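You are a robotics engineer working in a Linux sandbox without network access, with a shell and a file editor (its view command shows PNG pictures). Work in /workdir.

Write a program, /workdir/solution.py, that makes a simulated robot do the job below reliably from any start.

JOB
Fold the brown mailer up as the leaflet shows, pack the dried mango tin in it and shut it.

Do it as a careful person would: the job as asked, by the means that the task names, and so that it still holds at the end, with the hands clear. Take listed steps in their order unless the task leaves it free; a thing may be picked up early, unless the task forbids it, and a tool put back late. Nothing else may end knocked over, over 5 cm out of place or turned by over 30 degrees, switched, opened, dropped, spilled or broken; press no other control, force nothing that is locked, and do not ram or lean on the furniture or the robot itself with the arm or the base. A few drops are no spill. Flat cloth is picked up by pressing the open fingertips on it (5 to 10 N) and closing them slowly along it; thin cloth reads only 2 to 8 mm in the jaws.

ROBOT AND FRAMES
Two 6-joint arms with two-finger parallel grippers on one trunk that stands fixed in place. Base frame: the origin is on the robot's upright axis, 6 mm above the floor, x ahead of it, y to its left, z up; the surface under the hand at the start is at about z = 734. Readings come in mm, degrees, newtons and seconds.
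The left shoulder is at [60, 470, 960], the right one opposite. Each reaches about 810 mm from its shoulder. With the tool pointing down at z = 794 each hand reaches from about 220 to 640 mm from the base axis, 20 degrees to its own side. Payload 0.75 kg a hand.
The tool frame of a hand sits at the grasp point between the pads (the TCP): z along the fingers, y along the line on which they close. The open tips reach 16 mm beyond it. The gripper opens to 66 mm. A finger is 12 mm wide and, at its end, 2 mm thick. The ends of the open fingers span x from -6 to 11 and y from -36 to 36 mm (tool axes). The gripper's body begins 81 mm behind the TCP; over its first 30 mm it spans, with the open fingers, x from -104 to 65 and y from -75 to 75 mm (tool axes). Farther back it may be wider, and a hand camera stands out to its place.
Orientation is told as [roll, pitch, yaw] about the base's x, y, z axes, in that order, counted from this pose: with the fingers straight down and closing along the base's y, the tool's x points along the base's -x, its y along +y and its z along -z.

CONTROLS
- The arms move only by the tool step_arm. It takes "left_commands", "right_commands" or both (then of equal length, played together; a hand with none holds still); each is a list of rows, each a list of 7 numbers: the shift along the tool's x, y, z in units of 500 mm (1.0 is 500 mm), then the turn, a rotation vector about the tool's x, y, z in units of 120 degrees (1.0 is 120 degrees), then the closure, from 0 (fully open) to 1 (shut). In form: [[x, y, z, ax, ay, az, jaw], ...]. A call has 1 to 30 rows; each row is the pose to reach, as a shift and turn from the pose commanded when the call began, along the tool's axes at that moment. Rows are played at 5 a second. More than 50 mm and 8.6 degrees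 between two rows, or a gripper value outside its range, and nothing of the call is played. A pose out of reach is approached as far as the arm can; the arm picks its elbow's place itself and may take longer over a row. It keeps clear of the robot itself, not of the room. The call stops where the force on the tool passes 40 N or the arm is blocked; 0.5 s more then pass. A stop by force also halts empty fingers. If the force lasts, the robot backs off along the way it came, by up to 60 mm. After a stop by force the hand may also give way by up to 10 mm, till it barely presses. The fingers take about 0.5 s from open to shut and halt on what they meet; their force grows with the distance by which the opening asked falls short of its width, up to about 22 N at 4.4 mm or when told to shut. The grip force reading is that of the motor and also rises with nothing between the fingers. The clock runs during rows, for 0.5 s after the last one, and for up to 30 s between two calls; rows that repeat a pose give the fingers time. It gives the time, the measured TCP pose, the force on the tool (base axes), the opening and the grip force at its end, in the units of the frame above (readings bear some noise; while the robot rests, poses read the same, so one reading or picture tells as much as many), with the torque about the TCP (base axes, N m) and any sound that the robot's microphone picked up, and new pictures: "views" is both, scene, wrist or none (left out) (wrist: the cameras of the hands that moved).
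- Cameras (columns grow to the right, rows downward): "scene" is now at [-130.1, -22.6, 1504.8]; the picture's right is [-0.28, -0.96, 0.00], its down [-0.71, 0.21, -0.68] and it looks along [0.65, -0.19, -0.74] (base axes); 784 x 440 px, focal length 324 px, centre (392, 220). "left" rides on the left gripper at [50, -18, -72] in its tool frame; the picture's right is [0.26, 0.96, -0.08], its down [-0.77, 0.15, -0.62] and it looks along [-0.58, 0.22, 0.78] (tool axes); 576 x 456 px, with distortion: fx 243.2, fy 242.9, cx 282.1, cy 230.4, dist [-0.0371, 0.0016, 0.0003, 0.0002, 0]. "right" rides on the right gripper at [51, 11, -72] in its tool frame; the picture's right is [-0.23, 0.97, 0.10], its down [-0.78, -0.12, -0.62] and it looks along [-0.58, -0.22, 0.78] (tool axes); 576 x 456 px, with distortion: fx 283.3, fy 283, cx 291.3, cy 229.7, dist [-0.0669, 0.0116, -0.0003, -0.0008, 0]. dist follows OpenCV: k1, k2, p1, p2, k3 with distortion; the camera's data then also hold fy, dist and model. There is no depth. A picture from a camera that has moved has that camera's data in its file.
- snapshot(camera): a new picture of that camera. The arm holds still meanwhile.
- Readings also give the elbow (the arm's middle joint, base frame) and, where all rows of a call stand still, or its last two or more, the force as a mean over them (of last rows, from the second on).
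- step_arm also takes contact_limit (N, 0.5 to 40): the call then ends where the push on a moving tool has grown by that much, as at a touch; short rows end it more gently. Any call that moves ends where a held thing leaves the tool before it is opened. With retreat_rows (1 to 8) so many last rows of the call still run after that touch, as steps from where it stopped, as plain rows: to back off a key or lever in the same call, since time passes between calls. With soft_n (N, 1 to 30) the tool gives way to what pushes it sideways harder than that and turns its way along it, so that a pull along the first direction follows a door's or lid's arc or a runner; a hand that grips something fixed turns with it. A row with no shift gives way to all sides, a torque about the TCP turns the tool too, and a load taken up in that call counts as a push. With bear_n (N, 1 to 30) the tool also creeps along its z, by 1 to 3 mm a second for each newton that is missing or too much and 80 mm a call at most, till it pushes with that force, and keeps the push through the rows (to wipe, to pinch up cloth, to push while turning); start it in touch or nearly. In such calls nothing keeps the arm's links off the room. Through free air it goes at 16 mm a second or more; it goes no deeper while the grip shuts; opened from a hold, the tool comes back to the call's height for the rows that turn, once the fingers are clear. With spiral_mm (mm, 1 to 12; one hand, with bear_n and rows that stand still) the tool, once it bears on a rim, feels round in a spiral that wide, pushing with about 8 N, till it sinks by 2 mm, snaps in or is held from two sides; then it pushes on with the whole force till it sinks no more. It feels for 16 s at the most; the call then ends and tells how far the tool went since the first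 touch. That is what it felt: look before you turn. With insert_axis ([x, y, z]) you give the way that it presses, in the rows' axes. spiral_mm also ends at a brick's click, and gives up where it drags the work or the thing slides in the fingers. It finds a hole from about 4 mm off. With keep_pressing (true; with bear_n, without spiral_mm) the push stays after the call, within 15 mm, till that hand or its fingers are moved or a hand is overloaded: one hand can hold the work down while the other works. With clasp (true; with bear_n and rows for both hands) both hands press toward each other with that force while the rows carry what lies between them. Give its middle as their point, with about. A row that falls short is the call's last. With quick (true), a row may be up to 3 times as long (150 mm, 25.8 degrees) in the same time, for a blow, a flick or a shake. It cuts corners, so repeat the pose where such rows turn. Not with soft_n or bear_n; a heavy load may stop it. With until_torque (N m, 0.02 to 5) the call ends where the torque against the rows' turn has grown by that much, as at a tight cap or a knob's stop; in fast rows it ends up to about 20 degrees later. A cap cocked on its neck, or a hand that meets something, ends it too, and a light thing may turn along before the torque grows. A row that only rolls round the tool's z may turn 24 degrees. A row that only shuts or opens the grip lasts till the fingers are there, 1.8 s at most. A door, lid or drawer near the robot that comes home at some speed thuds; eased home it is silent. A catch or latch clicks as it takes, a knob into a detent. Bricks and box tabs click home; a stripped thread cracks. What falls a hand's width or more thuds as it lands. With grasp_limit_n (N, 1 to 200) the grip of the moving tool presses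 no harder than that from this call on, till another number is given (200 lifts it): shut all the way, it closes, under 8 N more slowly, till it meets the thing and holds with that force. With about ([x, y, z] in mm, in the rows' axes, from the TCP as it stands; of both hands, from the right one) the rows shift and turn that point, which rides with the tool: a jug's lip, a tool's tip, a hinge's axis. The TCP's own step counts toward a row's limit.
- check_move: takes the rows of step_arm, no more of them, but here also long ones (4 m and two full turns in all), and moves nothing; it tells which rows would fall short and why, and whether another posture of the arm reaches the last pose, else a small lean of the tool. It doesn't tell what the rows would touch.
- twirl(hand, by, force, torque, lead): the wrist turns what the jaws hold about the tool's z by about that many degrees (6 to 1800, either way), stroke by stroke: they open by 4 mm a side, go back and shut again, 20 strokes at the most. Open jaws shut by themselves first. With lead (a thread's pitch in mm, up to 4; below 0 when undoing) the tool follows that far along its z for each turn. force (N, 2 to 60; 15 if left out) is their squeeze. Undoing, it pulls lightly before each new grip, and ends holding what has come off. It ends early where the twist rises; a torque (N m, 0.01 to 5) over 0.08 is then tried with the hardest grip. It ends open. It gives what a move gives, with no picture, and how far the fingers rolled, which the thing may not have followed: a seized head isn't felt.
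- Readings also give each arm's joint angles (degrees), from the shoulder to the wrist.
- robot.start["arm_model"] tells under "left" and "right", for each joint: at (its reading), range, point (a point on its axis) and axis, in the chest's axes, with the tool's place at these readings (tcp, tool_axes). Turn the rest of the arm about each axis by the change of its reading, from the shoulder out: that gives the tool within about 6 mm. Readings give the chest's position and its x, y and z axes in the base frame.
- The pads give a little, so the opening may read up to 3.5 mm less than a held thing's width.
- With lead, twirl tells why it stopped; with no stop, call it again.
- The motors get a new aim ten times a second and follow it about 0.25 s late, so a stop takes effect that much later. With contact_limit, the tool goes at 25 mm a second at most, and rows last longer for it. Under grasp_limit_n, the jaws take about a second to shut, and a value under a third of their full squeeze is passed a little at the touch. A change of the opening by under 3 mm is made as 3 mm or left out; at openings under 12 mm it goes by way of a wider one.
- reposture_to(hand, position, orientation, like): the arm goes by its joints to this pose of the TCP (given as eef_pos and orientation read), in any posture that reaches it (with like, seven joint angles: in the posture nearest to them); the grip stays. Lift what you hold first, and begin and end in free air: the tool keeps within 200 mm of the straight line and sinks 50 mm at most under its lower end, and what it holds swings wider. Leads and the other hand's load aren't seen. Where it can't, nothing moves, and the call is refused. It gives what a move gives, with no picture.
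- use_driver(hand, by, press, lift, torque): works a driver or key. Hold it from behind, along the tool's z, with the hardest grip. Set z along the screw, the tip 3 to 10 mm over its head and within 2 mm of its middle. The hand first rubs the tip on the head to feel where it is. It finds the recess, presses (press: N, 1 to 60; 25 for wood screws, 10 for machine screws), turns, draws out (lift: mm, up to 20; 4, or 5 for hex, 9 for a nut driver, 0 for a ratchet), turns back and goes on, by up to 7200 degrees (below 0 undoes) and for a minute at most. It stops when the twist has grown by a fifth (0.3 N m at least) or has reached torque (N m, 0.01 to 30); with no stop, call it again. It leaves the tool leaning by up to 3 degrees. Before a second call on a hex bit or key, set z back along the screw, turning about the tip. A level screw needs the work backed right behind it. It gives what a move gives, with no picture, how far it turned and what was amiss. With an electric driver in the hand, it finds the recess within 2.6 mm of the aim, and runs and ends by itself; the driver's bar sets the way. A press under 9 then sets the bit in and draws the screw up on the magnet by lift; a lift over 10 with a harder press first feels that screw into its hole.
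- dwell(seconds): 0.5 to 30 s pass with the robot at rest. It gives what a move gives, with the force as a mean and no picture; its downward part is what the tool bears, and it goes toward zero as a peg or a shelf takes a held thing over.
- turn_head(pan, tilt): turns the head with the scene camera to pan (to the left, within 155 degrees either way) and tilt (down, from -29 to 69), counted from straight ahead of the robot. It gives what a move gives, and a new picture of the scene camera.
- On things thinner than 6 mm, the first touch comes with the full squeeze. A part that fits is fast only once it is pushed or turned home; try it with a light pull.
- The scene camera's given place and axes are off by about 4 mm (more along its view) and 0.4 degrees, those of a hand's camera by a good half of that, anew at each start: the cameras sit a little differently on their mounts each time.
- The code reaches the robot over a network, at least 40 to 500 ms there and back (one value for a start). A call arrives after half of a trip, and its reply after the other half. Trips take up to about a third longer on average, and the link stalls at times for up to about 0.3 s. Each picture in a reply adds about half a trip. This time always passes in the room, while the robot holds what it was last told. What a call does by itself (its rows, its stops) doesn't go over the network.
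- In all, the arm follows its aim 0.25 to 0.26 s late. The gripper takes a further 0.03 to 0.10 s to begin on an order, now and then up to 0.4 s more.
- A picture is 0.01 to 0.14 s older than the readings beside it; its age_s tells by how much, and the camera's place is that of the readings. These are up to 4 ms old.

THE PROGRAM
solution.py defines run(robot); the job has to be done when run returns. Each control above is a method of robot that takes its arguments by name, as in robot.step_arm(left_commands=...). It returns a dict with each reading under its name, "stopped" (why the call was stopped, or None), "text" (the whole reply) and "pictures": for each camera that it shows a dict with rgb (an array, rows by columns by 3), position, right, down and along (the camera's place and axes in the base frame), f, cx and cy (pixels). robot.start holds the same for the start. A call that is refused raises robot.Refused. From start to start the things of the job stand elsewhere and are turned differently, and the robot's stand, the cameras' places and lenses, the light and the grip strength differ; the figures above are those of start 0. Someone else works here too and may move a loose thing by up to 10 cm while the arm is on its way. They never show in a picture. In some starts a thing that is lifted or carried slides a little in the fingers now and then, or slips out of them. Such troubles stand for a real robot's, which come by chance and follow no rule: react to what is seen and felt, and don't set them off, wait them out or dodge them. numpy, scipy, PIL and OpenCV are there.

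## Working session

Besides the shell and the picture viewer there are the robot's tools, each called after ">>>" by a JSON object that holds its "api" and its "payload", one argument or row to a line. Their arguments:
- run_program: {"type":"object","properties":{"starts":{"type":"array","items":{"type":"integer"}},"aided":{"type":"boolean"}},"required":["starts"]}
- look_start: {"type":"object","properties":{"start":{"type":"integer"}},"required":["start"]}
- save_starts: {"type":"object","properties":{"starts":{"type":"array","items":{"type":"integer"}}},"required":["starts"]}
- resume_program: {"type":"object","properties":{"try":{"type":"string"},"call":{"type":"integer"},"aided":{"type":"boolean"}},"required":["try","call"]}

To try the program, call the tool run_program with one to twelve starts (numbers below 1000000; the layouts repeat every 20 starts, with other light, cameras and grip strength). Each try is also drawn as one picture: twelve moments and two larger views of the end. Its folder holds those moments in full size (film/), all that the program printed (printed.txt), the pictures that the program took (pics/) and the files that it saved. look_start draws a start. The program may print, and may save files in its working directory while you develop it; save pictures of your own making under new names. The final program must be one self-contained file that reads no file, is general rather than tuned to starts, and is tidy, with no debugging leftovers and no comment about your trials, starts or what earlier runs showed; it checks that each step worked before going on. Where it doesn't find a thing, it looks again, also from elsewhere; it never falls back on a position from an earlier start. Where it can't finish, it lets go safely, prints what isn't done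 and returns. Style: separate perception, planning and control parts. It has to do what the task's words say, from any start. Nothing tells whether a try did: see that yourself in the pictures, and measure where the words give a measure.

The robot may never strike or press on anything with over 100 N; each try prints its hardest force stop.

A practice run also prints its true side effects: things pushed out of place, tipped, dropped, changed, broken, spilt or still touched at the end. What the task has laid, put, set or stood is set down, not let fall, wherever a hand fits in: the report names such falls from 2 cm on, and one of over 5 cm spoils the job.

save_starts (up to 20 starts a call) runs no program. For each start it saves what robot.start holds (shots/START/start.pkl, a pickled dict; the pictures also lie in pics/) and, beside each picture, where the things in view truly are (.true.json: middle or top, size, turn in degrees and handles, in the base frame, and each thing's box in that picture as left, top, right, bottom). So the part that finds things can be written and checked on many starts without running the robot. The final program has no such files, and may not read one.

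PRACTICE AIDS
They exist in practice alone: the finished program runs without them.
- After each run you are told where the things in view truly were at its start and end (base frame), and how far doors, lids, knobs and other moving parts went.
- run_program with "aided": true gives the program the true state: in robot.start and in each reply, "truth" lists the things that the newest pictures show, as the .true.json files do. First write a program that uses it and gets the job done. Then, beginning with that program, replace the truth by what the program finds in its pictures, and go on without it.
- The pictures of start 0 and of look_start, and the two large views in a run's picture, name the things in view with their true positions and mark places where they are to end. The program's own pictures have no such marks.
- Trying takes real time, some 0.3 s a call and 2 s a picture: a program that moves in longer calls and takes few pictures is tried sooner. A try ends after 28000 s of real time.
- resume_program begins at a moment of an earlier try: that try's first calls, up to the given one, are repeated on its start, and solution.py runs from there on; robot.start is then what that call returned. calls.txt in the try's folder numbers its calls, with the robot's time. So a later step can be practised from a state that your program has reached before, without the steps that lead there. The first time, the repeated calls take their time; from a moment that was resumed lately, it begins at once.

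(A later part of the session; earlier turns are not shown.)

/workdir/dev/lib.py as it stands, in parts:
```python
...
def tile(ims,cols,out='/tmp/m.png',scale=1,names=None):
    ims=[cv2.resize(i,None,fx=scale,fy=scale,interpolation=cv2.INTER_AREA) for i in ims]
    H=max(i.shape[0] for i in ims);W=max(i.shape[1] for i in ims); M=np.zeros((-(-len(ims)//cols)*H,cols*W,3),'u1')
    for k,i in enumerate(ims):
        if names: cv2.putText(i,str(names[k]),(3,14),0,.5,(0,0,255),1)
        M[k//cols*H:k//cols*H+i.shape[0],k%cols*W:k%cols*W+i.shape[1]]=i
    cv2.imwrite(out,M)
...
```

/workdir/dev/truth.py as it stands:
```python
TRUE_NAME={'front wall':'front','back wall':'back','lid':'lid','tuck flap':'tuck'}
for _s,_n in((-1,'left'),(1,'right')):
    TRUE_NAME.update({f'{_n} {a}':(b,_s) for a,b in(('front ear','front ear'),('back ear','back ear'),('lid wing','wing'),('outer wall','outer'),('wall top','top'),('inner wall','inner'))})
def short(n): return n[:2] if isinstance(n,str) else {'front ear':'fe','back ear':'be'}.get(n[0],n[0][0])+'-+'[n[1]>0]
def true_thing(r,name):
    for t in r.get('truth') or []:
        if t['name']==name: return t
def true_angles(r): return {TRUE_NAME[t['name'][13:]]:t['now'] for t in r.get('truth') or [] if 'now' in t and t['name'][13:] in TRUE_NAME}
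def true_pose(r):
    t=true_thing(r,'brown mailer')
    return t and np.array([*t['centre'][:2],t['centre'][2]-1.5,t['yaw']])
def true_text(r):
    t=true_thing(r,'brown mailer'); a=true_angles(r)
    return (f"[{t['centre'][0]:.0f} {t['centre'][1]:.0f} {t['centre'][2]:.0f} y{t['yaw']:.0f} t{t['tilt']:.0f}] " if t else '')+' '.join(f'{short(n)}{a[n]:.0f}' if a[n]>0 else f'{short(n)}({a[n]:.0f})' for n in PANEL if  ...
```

>>> {"api": "run_program", "payload": {
  "starts": [1040,1041,1042,1043,1044,1045,1046,1047,1048,1049]
}}

```text
start 1040: the program ran to its end; ended at 934 s after 267 calls; force stops 0; side effects: none; picture: runs/141_start1040/film.png
truly, at the start (base frame, mm): brown mailer middle [365.0, 130.0, 736.0], turned 48.0 degrees; dried mango tin middle [428.0, -286.0, 751.0], turned -156.0 degrees; brown mailer inside top [363.0, 133.0, 737.0], turned 48.0 degrees; brown mailer back wall middle [304.0, 185.0, 736.0], turned to -0.0 degrees (shut 90.0, open 0.0); brown mailer right back ear middle [380.0, 268.0, 736.0], turned to 0.0 degrees (shut 90.0, open 0.0); brown mailer right outer wall middle [444.0, 217.0, 736.0], turned to -0.0 degrees (shut 90.0, open 0.0); brown mailer right wall top middle [464.0, 240.0, 736.0], turned to 0.0 degrees (shut 90.0, open 0.0); brown mailer right lid wing middle [308.0, 314.0, 736.0], turned to 0.0 degrees (shut 90.0, open 0.0); brown mailer lid middle [243.0, 240.0, 736.0], turned to -0.0 degrees (shut 90.0, open 0.0); brown mailer left front ear middle [351.0, -8.0, 736.0], turned to -0.0 degrees (shut 90.0, open 0.0); brown mailer right inner wall middle [484.0, 261.0, 736.0], turned to 0.0 degrees (shut 90.0, open 0.0); brown mailer front wall middle [427.0, 75.0, 736.0], turned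 to 0.0 degrees (shut 90.0, open 0.0); brown mailer right front ear middle [501.0, 159.0, 736.0], turned to -0.0 degrees (shut 90.0, open 0.0); brown mailer left inner wall middle [247.0, -2.0, 736.0], turned to 0.0 degrees (shut 90.0, open 0.0); brown mailer left wall top middle [267.0, 20.0, 736.0], turned to 0.0 degrees (shut 90.0, open 0.0); brown mailer left back ear middle [230.0, 101.0, 736.0], turned to 0.0 degrees (shut 90.0, open 0.0)
truly, at the end (base frame, mm): brown mailer left wall top middle [404.0, 94.0, 789.0], turned to 91.3 degrees (shut 90.0, open 0.0); brown mailer right wall top middle [406.0, -82.0, 789.0], turned to 92.9 degrees (shut 90.0, open 0.0); brown mailer left outer wall middle [404.0, 97.0, 763.0], turned to 89.5 degrees (shut 90.0, open 0.0); brown mailer right outer wall middle [406.0, -85.0, 763.0], turned to 89.5 degrees (shut 90.0, open 0.0); brown mailer left inner wall middle [404.0, 90.0, 763.0], turned to 88.0 degrees (shut 90.0, open 0.0); brown mailer left lid wing middle [405.0, 86.0, 767.0], turned to 88.8 degrees (shut 90.0, open 0.0); brown mailer right inner wall middle [406.0, -78.0, 763.0], turned to 86.3 degrees (shut 90.0, open 0.0); brown mailer right lid wing middle [407.0, -74.0, 767.0], turned to 88.8 degrees (shut 90.0, open 0.0); brown mailer front wall middle [348.0, 5.0, 762.0], turned to 89.3 degrees (shut 90.0, open 0.0); brown mailer lid middle [406.0, 6.0, 787.0], turned to 91.5 degrees (shut 90.0, open 0.0); brown mailer tuck flap middle [352.0, 5.0, 761.0], turned to 88.0 degrees (shut 90.0, open 0.0)
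truly, parts that move: brown mailer back wall turns from 90 (shut) to 0 (open) degrees: -0 at the start, -0.5 to 147.7 on the way, 90.9 at the end; brown mailer right back ear turns from 90 (shut) to 0 (open) degrees: 0 at the start, -25.4 to 163.8 on the way, 89.5 at the end; brown mailer right outer wall turns from 90 (shut) to 0 (open) degrees: -0 at the start, -0 to 90.5 on the way, 89.5 at the end; brown mailer right wall top turns from 90 (shut) to 0 (open) degrees: 0 at the start, 0 to 94.2 on the way, 92.9 at the end; brown mailer right lid wing turns from 90 (shut) to 0 (open) degrees: 0 at the start, 0 to 165.3 on the way, 88.8 at the end; brown mailer lid turns from 90 (shut) to 0 (open) degrees: -0 at the start, -35.3 to 91.5 on the way, 91.5 at the end; brown mailer left front ear turns from 90 (shut) to 0 (open) degrees: -0 at the start, -31.1 to 171.5 on the way, 89.5 at the end; brown mailer right inner wall turns from 90 (shut) to 0 (open) degrees: 0 at the start, 0 to 100.5 on the way, 86.3 at the end
Trying to pack the tin: the tin has been moved.
The mailer is folded, packed and shut.

start 1041: the program ran to its end; ended at 830 s after 268 calls; force stops 0; side effects: none; picture: runs/141_start1041/film.png
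truly, at the start (base frame, mm): brown mailer middle [432.0, 305.0, 740.0], turned 150.0 degrees; dried mango tin middle [296.0, -53.0, 756.0], turned -97.0 degrees; brown mailer inside top [430.0, 302.0, 742.0], turned 150.0 degrees; brown mailer right inner wall middle [278.0, 393.0, 740.0], turned to -0.0 degrees (shut 90.0, open 0.0); brown mailer right wall top middle [304.0, 378.0, 740.0], turned to -0.0 degrees (shut 90.0, open 0.0); brown mailer tuck flap middle [312.0, 95.0, 740.0], turned to -0.0 degrees (shut 90.0, open 0.0); brown mailer right outer wall middle [330.0, 363.0, 740.0], turned to -0.0 degrees (shut 90.0, open 0.0); brown mailer right front ear middle [375.0, 432.0, 740.0], turned to -0.0 degrees (shut 90.0, open 0.0); brown mailer right back ear middle [294.0, 290.0, 740.0], turned to 0.0 degrees (shut 90.0, open 0.0); brown mailer lid middle [351.0, 162.0, 740.0], turned to -0.0 degrees (shut 90.0, open 0.0); brown mailer left lid wing middle [436.0, 112.0, 740.0], turned to 0.0 degrees (shut 90.0, open 0.0); brown mailer right lid wing middle [264.0, 210.0, 740.0], turned to 0.0 degrees (shut 90.0, open 0.0); brown mailer front wall middle [473.0, 377.0, 740.0], turned to 0.0 degrees (shut 90.0, open 0.0); brown mailer back wall middle [391.0, 233.0, 740.0], turned to -0.0 degrees (shut 90.0, open 0.0); brown mailer left back ear middle [489.0, 179.0, 740.0], turned to 0.0 degrees (shut 90.0, open 0.0); brown mailer left front ear middle [570.0, 321.0, 740.0], turned to -0.0 degrees (shut 90.0, open 0.0)
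truly, at the end (base frame, mm): brown mailer left wall top middle [403.0, 95.0, 793.0], turned to 91.3 degrees (shut 90.0, open 0.0); brown mailer right wall top middle [402.0, -81.0, 793.0], turned to 92.9 degrees (shut 90.0, open 0.0); brown mailer left outer wall middle [403.0, 98.0, 767.0], turned to 89.5 degrees (shut 90.0, open 0.0); brown mailer left inner wall middle [403.0, 91.0, 767.0], turned to 87.9 degrees (shut 90.0, open 0.0); brown mailer left lid wing middle [403.0, 87.0, 772.0], turned to 88.8 degrees (shut 90.0, open 0.0); brown mailer right outer wall middle [402.0, -84.0, 767.0], turned to 89.5 degrees (shut 90.0, open 0.0); brown mailer right inner wall middle [402.0, -77.0, 767.0], turned to 86.4 degrees (shut 90.0, open 0.0); brown mailer right lid wing middle [403.0, -73.0, 772.0], turned to 88.8 degrees (shut 90.0, open 0.0); brown mailer front wall middle [346.0, 7.0, 767.0], turned to 89.3 degrees (shut 90.0, open 0.0); brown mailer tuck flap middle [349.0, 7.0, 766.0], turned to 88.0 degrees (shut 90.0, open 0.0); brown mailer lid middle [403.0, 7.0, 791.0], turned to 91.5 degrees (shut 90.0, open 0.0)
truly, parts that move: brown mailer right inner wall turns from 90 (shut) to 0 (open) degrees: -0 at the start, -0 to 108.8 on the way, 86.4 at the end; brown mailer right wall top turns from 90 (shut) to 0 (open) degrees: -0 at the start, -0 to 94.2 on the way, 92.9 at the end; brown mailer tuck flap turns from 90 (shut) to 0 (open) degrees: -0 at the start, -0.1 to 130.8 on the way, 88 at the end; brown mailer right outer wall turns from 90 (shut) to 0 (open) degrees: -0 at the start, -0 to 90.5 on the way, 89.5 at the end; brown mailer right front ear turns from 90 (shut) to 0 (open) degrees: -0 at the start, -32.9 to 171 on the way, 89.5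 at the end; brown mailer right back ear turns from 90 (shut) to 0 (open) degrees: 0 at the start, -16.8 to 162.3 on the way, 89.5 at the end; brown mailer lid turns from 90 (shut) to 0 (open) degrees: -0 at the start, -29.1 to 91.5 on the way, 91.5 at the end; brown mailer left lid wing turns from 90 (shut) to 0 (open) degrees: 0 at the start, -1.6 to 172 on the way, 88.8 at the end
The mailer is folded, packed and shut.

start 1042: the program ran to its end; ended at 936 s after 259 calls; force stops 0; side effects: none; picture: runs/141_start1042/film.png
truly, at the start (base frame, mm): brown mailer middle [327.0, 132.0, 747.0], turned -92.0 degrees; dried mango tin middle [304.0, -140.0, 763.0], turned 36.0 degrees; brown mailer inside top [331.0, 131.0, 749.0], turned -92.0 degrees; brown mailer left back ear middle [412.0, 241.0, 747.0], turned to 0.0 degrees (shut 90.0, open 0.0); brown mailer left outer wall middle [331.0, 249.0, 747.0], turned to -0.0 degrees (shut 90.0, open 0.0); brown mailer left wall top middle [332.0, 279.0, 747.0], turned to 0.0 degrees (shut 90.0, open 0.0); brown mailer left inner wall middle [333.0, 308.0, 747.0], turned to 0.0 degrees (shut 90.0, open 0.0); brown mailer back wall middle [410.0, 129.0, 747.0], turned to -0.0 degrees (shut 90.0, open 0.0); brown mailer left lid wing middle [496.0, 224.0, 747.0], turned to 0.0 degrees (shut 90.0, open 0.0); brown mailer left front ear middle [249.0, 247.0, 747.0], turned to -0.0 degrees (shut 90.0, open 0.0); brown mailer right inner wall middle [320.0, -45.0, 747.0], turned to 0.0 degrees (shut 90.0, open 0.0); brown mailer lid middle [491.0, 126.0, 747.0], turned to -0.0 degrees (shut 90.0, open 0.0); brown mailer right wall top middle [321.0, -16.0, 747.0], turned to 0.0 degrees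 (shut 90.0, open 0.0); brown mailer front wall middle [244.0, 135.0, 747.0], turned to 0.0 degrees (shut 90.0, open 0.0); brown mailer right outer wall middle [322.0, 14.0, 747.0], turned to -0.0 degrees (shut 90.0, open 0.0); brown mailer right front ear middle [241.0, 22.0, 747.0], turned to -0.0 degrees (shut 90.0, open 0.0)
truly, at the end (base frame, mm): brown mailer left wall top middle [397.0, 95.0, 800.0], turned to 91.4 degrees (shut 90.0, open 0.0); brown mailer right wall top middle [398.0, -81.0, 800.0], turned to 92.9 degrees (shut 90.0, open 0.0); brown mailer left outer wall middle [397.0, 98.0, 774.0], turned to 89.5 degrees (shut 90.0, open 0.0); brown mailer left inner wall middle [397.0, 91.0, 774.0], turned to 87.8 degrees (shut 90.0, open 0.0); brown mailer left lid wing middle [397.0, 86.0, 779.0], turned to 90.4 degrees (shut 90.0, open 0.0); brown mailer right outer wall middle [398.0, -84.0, 774.0], turned to 89.5 degrees (shut 90.0, open 0.0); brown mailer right inner wall middle [398.0, -77.0, 774.0], turned to 86.3 degrees (shut 90.0, open 0.0); brown mailer right lid wing middle [398.0, -72.0, 779.0], turned to 91.5 degrees (shut 90.0, open 0.0); brown mailer front wall middle [341.0, 7.0, 773.0], turned to 89.3 degrees (shut 90.0, open 0.0); brown mailer tuck flap middle [344.0, 7.0, 773.0], turned to 88.0 degrees (shut 90.0, open 0.0); brown mailer lid middle [398.0, 7.0, 798.0], turned to 91.5 degrees (shut 90.0, open 0.0)
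truly, parts that move: brown mailer left back ear turns from 90 (shut) to 0 (open) degrees: 0 at the start, -15.7 to 169.5 on the way, 89.5 at the end; brown mailer left outer wall turns from 90 (shut) to 0 (open) degrees: -0 at the start, -0 to 90.5 on the way, 89.5 at the end; brown mailer left wall top turns from 90 (shut) to 0 (open) degrees: 0 at the start, 0 to 94.1 on the way, 91.4 at the end; brown mailer left inner wall turns from 90 (shut) to 0 (open) degrees: 0 at the start, 0 to 109.6 on the way, 87.8 at the end; brown mailer back wall turns from 90 (shut) to 0 (open) degrees: -0 at the start, -0.5 to 143.9 on the way, 90.9 at the end; brown mailer left lid wing turns from 90 (shut) to 0 (open) degrees: 0 at the start, -2.5 to 172 on the way, 90.4 at the end; brown mailer left front ear turns from 90 (shut) to 0 (open) degrees: -0 at the start, -24.2 to 172 on the way, 89.5 at the end; brown mailer right inner wall turns from 90 (shut) to 0 (open) degrees: 0 at the start, -0.1 to 108.4 on the way, 86.3 at the end
Trying to pack the tin: the tin has been moved.
The mailer is folded, packed and shut.

start 1043: the program ran to its end; ended at 789 s after 256 calls; force stops 0; side effects: none; picture: runs/141_start1043/film.png
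truly, at the start (base frame, mm): brown mailer middle [368.0, 124.0, 745.0], turned 42.0 degrees; dried mango tin middle [508.0, -125.0, 761.0], turned -83.0 degrees; brown mailer inside top [365.0, 127.0, 747.0], turned 42.0 degrees; brown mailer left front ear middle [338.0, -11.0, 745.0], turned to -0.0 degrees (shut 90.0, open 0.0); brown mailer left wall top middle [258.0, 27.0, 745.0], turned to 0.0 degrees (shut 90.0, open 0.0); brown mailer left inner wall middle [236.0, 7.0, 745.0], turned to 0.0 degrees (shut 90.0, open 0.0); brown mailer left outer wall middle [280.0, 46.0, 745.0], turned to -0.0 degrees (shut 90.0, open 0.0); brown mailer front wall middle [423.0, 62.0, 745.0], turned to 0.0 degrees (shut 90.0, open 0.0); brown mailer back wall middle [313.0, 187.0, 745.0], turned to -0.0 degrees (shut 90.0, open 0.0); brown mailer right back ear middle [398.0, 260.0, 745.0], turned to 0.0 degrees (shut 90.0, open 0.0); brown mailer right outer wall middle [456.0, 202.0, 745.0], turned to -0.0 degrees (shut 90.0, open 0.0); brown mailer right wall top middle [478.0, 222.0, 745.0], turned to 0.0 degrees (shut 90.0, open 0.0); brown mailer lid middle [259.0, 247.0, 745.0], turned to -0.0 degrees (shut 90.0, open 0.0); brown mailer right lid wing middle [332.0, 314.0, 745.0], turned to 0.0 degrees (shut 90.0, open 0.0); brown mailer right inner wall middle [500.0, 241.0, 745.0], turned to 0.0 degrees (shut 90.0, open 0.0); brown mailer left back ear middle [230.0, 111.0, 745.0], turned to 0.0 degrees (shut 90.0, open 0.0)
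truly, at the end (base frame, mm): brown mailer right wall top middle [388.0, -91.0, 798.0], turned to 92.8 degrees (shut 90.0, open 0.0); brown mailer left wall top middle [358.0, 82.0, 798.0], turned to 92.0 degrees (shut 90.0, open 0.0); brown mailer right outer wall middle [389.0, -94.0, 772.0], turned to 89.5 degrees (shut 90.0, open 0.0); brown mailer left outer wall middle [357.0, 85.0, 772.0], turned to 89.5 degrees (shut 90.0, open 0.0); brown mailer right lid wing middle [387.0, -83.0, 777.0], turned to 88.8 degrees (shut 90.0, open 0.0); brown mailer right inner wall middle [387.0, -87.0, 772.0], turned to 86.5 degrees (shut 90.0, open 0.0); brown mailer left inner wall middle [358.0, 78.0, 772.0], turned to 87.2 degrees (shut 90.0, open 0.0); brown mailer left lid wing middle [359.0, 74.0, 777.0], turned to 88.8 degrees (shut 90.0, open 0.0); brown mailer front wall middle [317.0, -14.0, 772.0], turned to 89.0 degrees (shut 90.0, open 0.0); brown mailer lid middle [373.0, -4.0, 796.0], turned to 91.0 degrees (shut 90.0, open 0.0)
truly, parts that move: brown mailer left front ear turns from 90 (shut) to 0 (open) degrees: -0 at the start, -30.7 to 172 on the way, 89.5 at the end; brown mailer left wall top turns from 90 (shut) to 0 (open) degrees: 0 at the start, 0 to 94.2 on the way, 92 at the end; brown mailer left inner wall turns from 90 (shut) to 0 (open) degrees: 0 at the start, 0 to 106.7 on the way, 87.2 at the end; brown mailer left outer wall turns from 90 (shut) to 0 (open) degrees: -0 at the start, -0 to 90.5 on the way, 89.5 at the end; brown mailer front wall turns from 90 (shut) to 0 (open) degrees: 0 at the start, 0 to 149.9 on the way, 89 at the end; brown mailer back wall turns from 90 (shut) to 0 (open) degrees: -0 at the start, -0.4 to 147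 on the way, 91.4 at the end; brown mailer right back ear turns from 90 (shut) to 0 (open) degrees: 0 at the start, -23.9 to 162.4 on the way, 89.5 at the end; brown mailer right outer wall turns from 90 (shut) to 0 (open) degrees: -0 at the start, -0 to 90.5 on the way, 89.5 at the end
The mailer is folded, packed and shut.

start 1044: the program ran to its end; ended at 797 s after 262 calls; force stops 0; side effects: none; picture: runs/141_start1044/film.png
truly, at the start (base frame, mm): brown mailer middle [394.0, -13.0, 748.0], turned -46.0 degrees; dried mango tin middle [306.0, -250.0, 763.0], turned 32.0 degrees; brown mailer inside top [396.0, -11.0, 749.0], turned -46.0 degrees; brown mailer left outer wall middle [311.0, 71.0, 748.0], turned to -0.0 degrees (shut 90.0, open 0.0); brown mailer left wall top middle [291.0, 92.0, 748.0], turned to 0.0 degrees (shut 90.0, open 0.0); brown mailer left back ear middle [374.0, 124.0, 748.0], turned to 0.0 degrees (shut 90.0, open 0.0); brown mailer left inner wall middle [270.0, 113.0, 748.0], turned to 0.0 degrees (shut 90.0, open 0.0); brown mailer left front ear middle [257.0, 10.0, 748.0], turned to -0.0 degrees (shut 90.0, open 0.0); brown mailer back wall middle [453.0, 45.0, 748.0], turned to -0.0 degrees (shut 90.0, open 0.0); brown mailer left lid wing middle [443.0, 173.0, 748.0], turned to 0.0 degrees (shut 90.0, open 0.0); brown mailer front wall middle [334.0, -71.0, 748.0], turned to 0.0 degrees (shut 90.0, open 0.0); brown mailer lid middle [511.0, 102.0, 748.0], turned to -0.0 degrees (shut 90.0, open 0.0); brown mailer right front ear middle [414.0, -151.0, 748.0], turned to -0.0 degrees (shut 90.0, open 0.0); brown mailer right back ear middle [530.0, -36.0, 748.0], turned to 0.0 degrees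 (shut 90.0, open 0.0); brown mailer right outer wall middle [476.0, -97.0, 748.0], turned to -0.0 degrees (shut 90.0, open 0.0); brown mailer tuck flap middle [567.0, 156.0, 748.0], turned to -0.0 degrees (shut 90.0, open 0.0)
truly, at the end (base frame, mm): brown mailer left wall top middle [399.0, 92.0, 801.0], turned to 91.4 degrees (shut 90.0, open 0.0); brown mailer right wall top middle [400.0, -83.0, 801.0], turned to 92.9 degrees (shut 90.0, open 0.0); brown mailer left outer wall middle [399.0, 96.0, 775.0], turned to 89.5 degrees (shut 90.0, open 0.0); brown mailer right outer wall middle [400.0, -86.0, 775.0], turned to 89.5 degrees (shut 90.0, open 0.0); brown mailer left inner wall middle [399.0, 89.0, 775.0], turned to 87.8 degrees (shut 90.0, open 0.0); brown mailer left lid wing middle [399.0, 85.0, 779.0], turned to 88.8 degrees (shut 90.0, open 0.0); brown mailer right inner wall middle [400.0, -79.0, 774.0], turned to 86.3 degrees (shut 90.0, open 0.0); brown mailer right lid wing middle [400.0, -75.0, 779.0], turned to 88.8 degrees (shut 90.0, open 0.0); brown mailer front wall middle [343.0, 4.0, 774.0], turned to 89.3 degrees (shut 90.0, open 0.0); brown mailer tuck flap middle [346.0, 4.0, 773.0], turned to 88.2 degrees (shut 90.0, open 0.0); brown mailer lid middle [400.0, 5.0, 798.0], turned to 91.3 degrees (shut 90.0, open 0.0)
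truly, parts that move: brown mailer left outer wall turns from 90 (shut) to 0 (open) degrees: -0 at the start, -0 to 90.5 on the way, 89.5 at the end; brown mailer left wall top turns from 90 (shut) to 0 (open) degrees: 0 at the start, 0 to 94.1 on the way, 91.4 at the end; brown mailer left back ear turns from 90 (shut) to 0 (open) degrees: 0 at the start, -19.7 to 166.9 on the way, 89.5 at the end; brown mailer left inner wall turns from 90 (shut) to 0 (open) degrees: 0 at the start, 0 to 108.1 on the way, 87.8 at the end; brown mailer left front ear turns from 90 (shut) to 0 (open) degrees: -0 at the start, -29.5 to 172 on the way, 89.5 at the end; brown mailer back wall turns from 90 (shut) to 0 (open) degrees: -0 at the start, -0 to 145.5 on the way, 91.1 at the end; brown mailer left lid wing turns from 90 (shut) to 0 (open) degrees: 0 at the start, -1.5 to 165.6 on the way, 88.8 at the end; brown mailer front wall turns from 90 (shut) to 0 (open) degrees: 0 at the start, 0 to 149.4 on the way, 89.3 at the end
The mailer is folded, packed and shut.

start 1045: the program ran to its end; ended at 829 s after 266 calls; force stops 0; side effects: none; picture: runs/141_start1045/film.png
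truly, at the start (base frame, mm): brown mailer middle [377.0, 143.0, 743.0], turned -20.0 degrees; dried mango tin middle [458.0, -100.0, 759.0], turned -47.0 degrees; brown mailer inside top [378.0, 147.0, 745.0], turned -20.0 degrees; brown mailer lid middle [432.0, 298.0, 743.0], turned to -0.0 degrees (shut 90.0, open 0.0); brown mailer tuck flap middle [458.0, 371.0, 743.0], turned to -0.0 degrees (shut 90.0, open 0.0); brown mailer left lid wing middle [340.0, 332.0, 743.0], turned to 0.0 degrees (shut 90.0, open 0.0); brown mailer back wall middle [405.0, 221.0, 743.0], turned to -0.0 degrees (shut 90.0, open 0.0); brown mailer right lid wing middle [526.0, 266.0, 743.0], turned to 0.0 degrees (shut 90.0, open 0.0); brown mailer left back ear middle [299.0, 257.0, 743.0], turned to 0.0 degrees (shut 90.0, open 0.0); brown mailer right back ear middle [510.0, 182.0, 743.0], turned to 0.0 degrees (shut 90.0, open 0.0); brown mailer front wall middle [349.0, 65.0, 743.0], turned to 0.0 degrees (shut 90.0, open 0.0); brown mailer right front ear middle [455.0, 28.0, 743.0], turned to -0.0 degrees (shut 90.0, open 0.0); brown mailer left outer wall middle [266.0, 182.0, 743.0], turned to -0.0 degrees (shut 90.0, open 0.0); brown mailer left wall top middle [238.0, 192.0, 743.0], turned to -0.0 degrees (shut 90.0, open 0.0); brown mailer left front ear middle [244.0, 103.0, 743.0], turned to -0.0 degrees (shut 90.0, open 0.0); brown mailer right outer wall middle [488.0, 103.0, 743.0], turned to -0.0 degrees (shut 90.0, open 0.0)
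truly, at the end (base frame, mm): brown mailer left wall top middle [408.0, 92.0, 796.0], turned to 91.5 degrees (shut 90.0, open 0.0); brown mailer right wall top middle [403.0, -83.0, 796.0], turned to 92.7 degrees (shut 90.0, open 0.0); brown mailer left outer wall middle [408.0, 95.0, 770.0], turned to 89.5 degrees (shut 90.0, open 0.0); brown mailer left inner wall middle [408.0, 88.0, 770.0], turned to 87.8 degrees (shut 90.0, open 0.0); brown mailer left lid wing middle [408.0, 84.0, 775.0], turned to 88.8 degrees (shut 90.0, open 0.0); brown mailer right outer wall middle [403.0, -87.0, 770.0], turned to 89.5 degrees (shut 90.0, open 0.0); brown mailer right inner wall middle [403.0, -79.0, 770.0], turned to 86.5 degrees (shut 90.0, open 0.0); brown mailer right lid wing middle [403.0, -75.0, 775.0], turned to 88.8 degrees (shut 90.0, open 0.0); brown mailer front wall middle [349.0, 6.0, 770.0], turned to 89.1 degrees (shut 90.0, open 0.0); brown mailer tuck flap middle [352.0, 6.0, 769.0], turned to 88.5 degrees (shut 90.0, open 0.0); brown mailer lid middle [406.0, 4.0, 794.0], turned to 91.0 degrees (shut 90.0, open 0.0)
truly, parts that move: brown mailer lid turns from 90 (shut) to 0 (open) degrees: -0 at the start, -35.6 to 91 on the way, 91 at the end; brown mailer tuck flap turns from 90 (shut) to 0 (open) degrees: -0 at the start, -0 to 130.5 on the way, 88.5 at the end; brown mailer left lid wing turns from 90 (shut) to 0 (open) degrees: 0 at the start, -1.4 to 164 on the way, 88.8 at the end; brown mailer back wall turns from 90 (shut) to 0 (open) degrees: -0 at the start, -0.4 to 147.9 on the way, 91.4 at the end; brown mailer right lid wing turns from 90 (shut) to 0 (open) degrees: 0 at the start, 0 to 165.3 on the way, 88.8 at the end; brown mailer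 left back ear turns from 90 (shut) to 0 (open) degrees: 0 at the start, -26.1 to 168.8 on the way, 89.5 at the end; brown mailer right back ear turns from 90 (shut) to 0 (open) degrees: 0 at the start, -26.1 to 167 on the way, 89.5 at the end; brown mailer front wall turns from 90 (shut) to 0 (open) degrees: 0 at the start, 0 to 149.1 on the way, 89.1 at the end
The mailer is folded, packed and shut.

start 1046: the program ran to its end; ended at 939 s after 296 calls; force stops 0; side effects: none; picture: runs/141_start1046/film.png
truly, at the start (base frame, mm): brown mailer middle [338.0, 115.0, 751.0], turned -112.0 degrees; dried mango tin middle [489.0, -259.0, 766.0], turned 120.0 degrees; brown mailer inside top [341.0, 113.0, 752.0], turned -112.0 degrees; brown mailer left outer wall middle [381.0, 224.0, 751.0], turned to -0.0 degrees (shut 90.0, open 0.0); brown mailer left back ear middle [455.0, 189.0, 751.0], turned to 0.0 degrees (shut 90.0, open 0.0); brown mailer back wall middle [415.0, 84.0, 751.0], turned to -0.0 degrees (shut 90.0, open 0.0); brown mailer left wall top middle [392.0, 252.0, 751.0], turned to 0.0 degrees (shut 90.0, open 0.0); brown mailer left inner wall middle [402.0, 279.0, 751.0], turned to 0.0 degrees (shut 90.0, open 0.0); brown mailer left front ear middle [303.0, 249.0, 751.0], turned to -0.0 degrees (shut 90.0, open 0.0); brown mailer front wall middle [261.0, 145.0, 751.0], turned to 0.0 degrees (shut 90.0, open 0.0); brown mailer left lid wing middle [528.0, 146.0, 751.0], turned to 0.0 degrees (shut 90.0, open 0.0); brown mailer lid middle [491.0, 54.0, 751.0], turned to -0.0 degrees (shut 90.0, open 0.0); brown mailer right inner wall middle [273.0, -50.0, 751.0], turned to 0.0 degrees (shut 90.0, open 0.0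); brown mailer right wall top middle [284.0, -22.0, 751.0], turned to 0.0 degrees (shut 90.0, open 0.0); brown mailer right back ear middle [372.0, -20.0, 751.0], turned to 0.0 degrees (shut 90.0, open 0.0); brown mailer right outer wall middle [294.0, 6.0, 751.0], turned to -0.0 degrees (shut 90.0, open 0.0)
truly, at the end (base frame, mm): brown mailer right wall top middle [391.0, -88.0, 804.0], turned to 91.5 degrees (shut 90.0, open 0.0); brown mailer left wall top middle [393.0, 87.0, 804.0], turned to 91.8 degrees (shut 90.0, open 0.0); brown mailer left outer wall middle [393.0, 91.0, 777.0], turned to 89.5 degrees (shut 90.0, open 0.0); brown mailer right outer wall middle [391.0, -92.0, 777.0], turned to 89.5 degrees (shut 90.0, open 0.0); brown mailer left inner wall middle [393.0, 83.0, 777.0], turned to 87.4 degrees (shut 90.0, open 0.0); brown mailer right inner wall middle [391.0, -84.0, 778.0], turned to 87.8 degrees (shut 90.0, open 0.0); brown mailer left lid wing middle [393.0, 79.0, 782.0], turned to 88.8 degrees (shut 90.0, open 0.0); brown mailer right lid wing middle [391.0, -80.0, 782.0], turned to 88.8 degrees (shut 90.0, open 0.0); brown mailer front wall middle [335.0, 0.0, 777.0], turned to 89.3 degrees (shut 90.0, open 0.0); brown mailer tuck flap middle [338.0, 0.0, 776.0], turned to 88.0 degrees (shut 90.0, open 0.0); brown mailer lid middle [393.0, 0.0, 801.0], turned to 91.5 degrees (shut 90.0, open 0.0)
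truly, parts that move: brown mailer left outer wall turns from 90 (shut) to 0 (open) degrees: -0 at the start, -0 to 90.5 on the way, 89.5 at the end; brown mailer left back ear turns from 90 (shut) to 0 (open) degrees: 0 at the start, -16.9 to 167.8 on the way, 89.5 at the end; brown mailer back wall turns from 90 (shut) to 0 (open) degrees: -0 at the start, -0.5 to 144.4 on the way, 90.9 at the end; brown mailer left wall top turns from 90 (shut) to 0 (open) degrees: 0 at the start, 0 to 94.1 on the way, 91.8 at the end; brown mailer left inner wall turns from 90 (shut) to 0 (open) degrees: 0 at the start, 0 to 108.1 on the way, 87.4 at the end; brown mailer left front ear turns from 90 (shut) to 0 (open) degrees: -0 at the start, -22.5 to 172 on the way, 89.5 at the end; brown mailer front wall turns from 90 (shut) to 0 (open) degrees: 0 at the start, 0 to 147 on the way, 89.3 at the end; brown mailer left lid wing turns from 90 (shut) to 0 (open) degrees: 0 at the start, 0 to 156.6 on the way, 88.8 at the end
Trying to put the tin aside: the tin has been moved.
The mailer is folded, packed and shut.

start 1047: the program ran to its end; ended at 897 s after 296 calls; force stops 0; side effects: none; picture: runs/141_start1047/film.png
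truly, at the start (base frame, mm): brown mailer middle [455.0, -21.0, 742.0], turned -146.0 degrees; dried mango tin middle [403.0, -338.0, 758.0], turned -154.0 degrees; brown mailer inside top [457.0, -25.0, 744.0], turned -146.0 degrees; brown mailer front wall middle [408.0, 47.0, 742.0], turned to 0.0 degrees (shut 90.0, open 0.0); brown mailer right front ear middle [316.0, -17.0, 742.0], turned to -0.0 degrees (shut 90.0, open 0.0); brown mailer right outer wall middle [358.0, -87.0, 742.0], turned to -0.0 degrees (shut 90.0, open 0.0); brown mailer left front ear middle [501.0, 110.0, 742.0], turned to -0.0 degrees (shut 90.0, open 0.0); brown mailer right wall top middle [333.0, -104.0, 742.0], turned to 0.0 degrees (shut 90.0, open 0.0); brown mailer right lid wing middle [467.0, -214.0, 742.0], turned to 0.0 degrees (shut 90.0, open 0.0); brown mailer right inner wall middle [309.0, -121.0, 742.0], turned to 0.0 degrees (shut 90.0, open 0.0); brown mailer left outer wall middle [552.0, 45.0, 742.0], turned to -0.0 degrees (shut 90.0, open 0.0); leaflet middle [718.0, -334.0, 874.0], turned -136.0 degrees; brown mailer back wall middle [502.0, -90.0, 742.0], turned to -0.0 degrees (shut 90.0, open 0.0); brown mailer right back ear middle [408.0, -152.0, 742.0], turned to 0.0 degrees (shut 90.0, open 0.0); brown mailer tuck flap middle [591.0, -221.0, 742.0], turned to -0.0 degrees (shut 90.0, open 0.0); brown mailer left wall top middle [576.0, 62.0, 742.0], turned to 0.0 degrees (shut 90.0, open 0.0)
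truly, at the end (base frame, mm): brown mailer right wall top middle [425.0, -124.0, 795.0], turned to 92.8 degrees (shut 90.0, open 0.0); brown mailer right outer wall middle [425.0, -128.0, 769.0], turned to 89.5 degrees (shut 90.0, open 0.0); brown mailer right lid wing middle [425.0, -117.0, 774.0], turned to 88.8 degrees (shut 90.0, open 0.0); brown mailer right inner wall middle [425.0, -121.0, 769.0], turned to 86.4 degrees (shut 90.0, open 0.0); brown mailer left wall top middle [427.0, 51.0, 795.0], turned to 91.6 degrees (shut 90.0, open 0.0); brown mailer front wall middle [369.0, -36.0, 769.0], turned to 89.1 degrees (shut 90.0, open 0.0); brown mailer tuck flap middle [372.0, -36.0, 768.0], turned to 88.5 degrees (shut 90.0, open 0.0); brown mailer lid middle [426.0, -37.0, 793.0], turned to 91.0 degrees (shut 90.0, open 0.0); brown mailer left outer wall middle [427.0, 54.0, 769.0], turned to 89.5 degrees (shut 90.0, open 0.0); brown mailer left inner wall middle [427.0, 47.0, 769.0], turned to 87.7 degrees (shut 90.0, open 0.0); brown mailer left lid wing middle [427.0, 43.0, 774.0], turned to 88.8 degrees (shut 90.0, open 0.0)
truly, parts that move: brown mailer front wall turns from 90 (shut) to 0 (open) degrees: 0 at the start, 0 to 150.8 on the way, 89.1 at the end; brown mailer right front ear turns from 90 (shut) to 0 (open) degrees: -0 at the start, -34.2 to 169.4 on the way, 89.5 at the end; brown mailer right outer wall turns from 90 (shut) to 0 (open) degrees: -0 at the start, -0 to 90.5 on the way, 89.5 at the end; brown mailer left front ear turns from 90 (shut) to 0 (open) degrees: -0 at the start, -34.2 to 172 on the way, 89.5 at the end; brown mailer right wall top turns from 90 (shut) to 0 (open) degrees: 0 at the start, -0.1 to 94.1 on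 the way, 92.8 at the end; brown mailer right lid wing turns from 90 (shut) to 0 (open) degrees: 0 at the start, 0 to 167.8 on the way, 88.8 at the end; brown mailer right inner wall turns from 90 (shut) to 0 (open) degrees: 0 at the start, -0.1 to 108.9 on the way, 86.4 at the end; brown mailer left outer wall turns from 90 (shut) to 0 (open) degrees: -0 at the start, -0 to 90.5 on the way, 89.5 at the end
The mailer is folded, packed and shut.

start 1048: the program ran to its end; ended at 981 s after 319 calls; force stops 0; side effects: none; picture: runs/141_start1048/film.png
truly, at the start (base frame, mm): brown mailer middle [464.0, 144.0, 747.0], turned -26.0 degrees; dried mango tin middle [390.0, -71.0, 763.0], turned 117.0 degrees; brown mailer inside top [465.0, 147.0, 749.0], turned -26.0 degrees; brown mailer left lid wing middle [446.0, 336.0, 747.0], turned to 0.0 degrees (shut 90.0, open 0.0); brown mailer left back ear middle [398.0, 266.0, 747.0], turned to 0.0 degrees (shut 90.0, open 0.0); brown mailer lid middle [534.0, 292.0, 747.0], turned to -0.0 degrees (shut 90.0, open 0.0); brown mailer back wall middle [499.0, 219.0, 747.0], turned to -0.0 degrees (shut 90.0, open 0.0); brown mailer tuck flap middle [568.0, 362.0, 747.0], turned to -0.0 degrees (shut 90.0, open 0.0); brown mailer left outer wall middle [358.0, 194.0, 747.0], turned to -0.0 degrees (shut 90.0, open 0.0); brown mailer left wall top middle [331.0, 207.0, 747.0], turned to -0.0 degrees (shut 90.0, open 0.0); brown mailer left inner wall middle [304.0, 220.0, 747.0], turned to -0.0 degrees (shut 90.0, open 0.0); brown mailer front wall middle [428.0, 69.0, 747.0], turned to 0.0 degrees (shut 90.0, open 0.0); brown mailer left front ear middle [327.0, 118.0, 747.0], turned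 to -0.0 degrees (shut 90.0, open 0.0); brown mailer right front ear middle [530.0, 22.0, 747.0], turned to -0.0 degrees (shut 90.0, open 0.0); brown mailer right lid wing middle [624.0, 251.0, 747.0], turned to 0.0 degrees (shut 90.0, open 0.0); brown mailer right back ear middle [600.0, 169.0, 747.0], turned to 0.0 degrees (shut 90.0, open 0.0)
truly, at the end (base frame, mm): brown mailer left wall top middle [404.0, 92.0, 800.0], turned to 91.4 degrees (shut 90.0, open 0.0); brown mailer right wall top middle [399.0, -83.0, 800.0], turned to 92.8 degrees (shut 90.0, open 0.0); brown mailer left outer wall middle [404.0, 96.0, 774.0], turned to 89.5 degrees (shut 90.0, open 0.0); brown mailer right outer wall middle [399.0, -86.0, 774.0], turned to 89.5 degrees (shut 90.0, open 0.0); brown mailer left inner wall middle [404.0, 88.0, 774.0], turned to 87.8 degrees (shut 90.0, open 0.0); brown mailer left lid wing middle [403.0, 84.0, 779.0], turned to 88.8 degrees (shut 90.0, open 0.0); brown mailer right inner wall middle [399.0, -79.0, 774.0], turned to 86.4 degrees (shut 90.0, open 0.0); brown mailer right lid wing middle [399.0, -75.0, 779.0], turned to 88.8 degrees (shut 90.0, open 0.0); brown mailer front wall middle [344.0, 6.0, 774.0], turned to 89.0 degrees (shut 90.0, open 0.0); brown mailer tuck flap middle [347.0, 6.0, 773.0], turned to 88.5 degrees (shut 90.0, open 0.0); brown mailer lid middle [402.0, 5.0, 798.0], turned to 91.0 degrees (shut 90.0, open 0.0)
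truly, parts that move: brown mailer left lid wing turns from 90 (shut) to 0 (open) degrees: 0 at the start, -2.1 to 172 on the way, 88.8 at the end; brown mailer left back ear turns from 90 (shut) to 0 (open) degrees: 0 at the start, -17.6 to 171.7 on the way, 89.5 at the end; brown mailer lid turns from 90 (shut) to 0 (open) degrees: -0 at the start, -30 to 91 on the way, 91 at the end; brown mailer back wall turns from 90 (shut) to 0 (open) degrees: -0 at the start, -0 to 144.7 on the way, 91.4 at the end; brown mailer tuck flap turns from 90 (shut) to 0 (open) degrees: -0 at the start, -0 to 127.2 on the way, 88.5 at the end; brown mailer left outer wall turns from 90 (shut) to 0 (open) degrees: -0 at the start, -0 to 90.5 on the way, 89.5 at the end; brown mailer left wall top turns from 90 (shut) to 0 (open) degrees: -0 at the start, -0 to 94.1 on the way, 91.4 at the end; brown mailer left inner wall turns from 90 (shut) to 0 (open) degrees: -0 at the start, -0 to 107.1 on the way, 87.8 at the end
The mailer is folded, packed and shut.

start 1049: the program ran to its end; ended at 823 s after 262 calls; force stops 0; side effects: none; picture: runs/141_start1049/film.png
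truly, at the start (base frame, mm): brown mailer middle [458.0, 161.0, 749.0], turned -170.0 degrees; dried mango tin middle [356.0, -139.0, 764.0], turned 133.0 degrees; brown mailer inside top [459.0, 157.0, 750.0], turned -170.0 degrees; brown mailer front wall middle [443.0, 243.0, 749.0], turned to 0.0 degrees (shut 90.0, open 0.0); brown mailer left front ear middle [554.0, 262.0, 749.0], turned to -0.0 degrees (shut 90.0, open 0.0); brown mailer right front ear middle [333.0, 221.0, 749.0], turned to -0.0 degrees (shut 90.0, open 0.0); brown mailer left outer wall middle [574.0, 182.0, 749.0], turned to -0.0 degrees (shut 90.0, open 0.0); brown mailer right lid wing middle [391.0, -19.0, 749.0], turned to 0.0 degrees (shut 90.0, open 0.0); brown mailer right back ear middle [363.0, 61.0, 749.0], turned to 0.0 degrees (shut 90.0, open 0.0); brown mailer right outer wall middle [343.0, 140.0, 749.0], turned to -0.0 degrees (shut 90.0, open 0.0); brown mailer left wall top middle [603.0, 188.0, 749.0], turned to 0.0 degrees (shut 90.0, open 0.0); brown mailer right wall top middle [313.0, 135.0, 749.0], turned to 0.0 degrees (shut 90.0, open 0.0); brown mailer left inner wall middle [632.0, 193.0, 749.0], turned to 0.0 degrees (shut 90.0, open 0.0); brown mailer right inner wall middle [284.0, 130.0, 749.0], turned to 0.0 degrees (shut 90.0, open 0.0); brown mailer back wall middle [473.0, 79.0, 749.0], turned to -0.0 degrees (shut 90.0, open 0.0); brown mailer lid middle [488.0, -1.0, 749.0], turned to -0.0 degrees (shut 90.0, open 0.0)
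truly, at the end (base frame, mm): brown mailer left wall top middle [409.0, 92.0, 802.0], turned to 91.3 degrees (shut 90.0, open 0.0); brown mailer right wall top middle [410.0, -84.0, 802.0], turned to 92.8 degrees (shut 90.0, open 0.0); brown mailer left outer wall middle [409.0, 95.0, 776.0], turned to 89.5 degrees (shut 90.0, open 0.0); brown mailer left inner wall middle [409.0, 88.0, 776.0], turned to 87.9 degrees (shut 90.0, open 0.0); brown mailer left lid wing middle [409.0, 84.0, 780.0], turned to 88.8 degrees (shut 90.0, open 0.0); brown mailer right outer wall middle [410.0, -87.0, 776.0], turned to 89.5 degrees (shut 90.0, open 0.0); brown mailer right inner wall middle [410.0, -80.0, 776.0], turned to 86.4 degrees (shut 90.0, open 0.0); brown mailer right lid wing middle [410.0, -76.0, 780.0], turned to 88.8 degrees (shut 90.0, open 0.0); brown mailer front wall middle [353.0, 4.0, 775.0], turned to 89.3 degrees (shut 90.0, open 0.0); brown mailer tuck flap middle [356.0, 4.0, 774.0], turned to 88.0 degrees (shut 90.0, open 0.0); brown mailer lid middle [410.0, 4.0, 800.0], turned to 91.5 degrees (shut 90.0, open 0.0)
truly, parts that move: brown mailer front wall turns from 90 (shut) to 0 (open) degrees: 0 at the start, 0 to 148.4 on the way, 89.3 at the end; brown mailer left front ear turns from 90 (shut) to 0 (open) degrees: -0 at the start, -26.4 to 170.2 on the way, 89.5 at the end; brown mailer right front ear turns from 90 (shut) to 0 (open) degrees: -0 at the start, -26.4 to 169.6 on the way, 89.5 at the end; brown mailer left outer wall turns from 90 (shut) to 0 (open) degrees: -0 at the start, -0 to 90.5 on the way, 89.5 at the end; brown mailer right lid wing turns from 90 (shut) to 0 (open) degrees: 0 at the start, 0 to 168.6 on the way, 88.8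 at the end; brown mailer right back ear turns from 90 (shut) to 0 (open) degrees: 0 at the start, -18.2 to 166.5 on the way, 89.5 at the end; brown mailer right outer wall turns from 90 (shut) to 0 (open) degrees: -0 at the start, -0 to 90.5 on the way, 89.5 at the end; brown mailer left wall top turns from 90 (shut) to 0 (open) degrees: 0 at the start, 0 to 94.1 on the way, 91.3 at the end
The mailer is folded, packed and shut.
```

```bash
cd /workdir && for d in runs/141_*; do echo "$d: $(cat $d/printed.txt | cut -c1-160 | tr '\n' '|')"; done
```

```text
runs/141_start1040: Trying to pack the tin: the tin has been moved.|The mailer is folded, packed and shut.|
runs/141_start1041: The mailer is folded, packed and shut.|
runs/141_start1042: Trying to pack the tin: the tin has been moved.|The mailer is folded, packed and shut.|
runs/141_start1043: The mailer is folded, packed and shut.|
runs/141_start1044: The mailer is folded, packed and shut.|
runs/141_start1045: The mailer is folded, packed and shut.|
runs/141_start1046: Trying to put the tin aside: the tin has been moved.|The mailer is folded, packed and shut.|
runs/141_start1047: The mailer is folded, packed and shut.|
runs/141_start1048: The mailer is folded, packed and shut.|
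runs/141_start1049: The mailer is folded, packed and shut.|
```

```bash
cd /workdir && cat > /tmp/a.py <<'E'
exec(open('/workdir/dev/lib.py').read())
A=[];B=[];N=[]
for d in sorted(glob.glob('/workdir/runs/141_*')):
    f=sorted(glob.glob(d+'/pics/*_scene.png'),key=lambda f:int(os.path.basename(f).split('_')[0]))
    crop=lambda p: cv2.resize(cv2.imread(p)[160:290,320:470],None,fx=2,fy=2,interpolation=cv2.INTER_CUBIC)
    A.append(crop(f[-4])); B.append(crop(f[-1])); N.append(d[-4:])
tile(A[:5]+B[:5]+A[5:]+B[5:],5,names=N[:5]*2+N[5:]*2)
E
python3 /tmp/a.py; cmp solution.py runs/141_start1049/solution.py && echo "solution.py is the tested file"
```

```text
solution.py is the tested file
```

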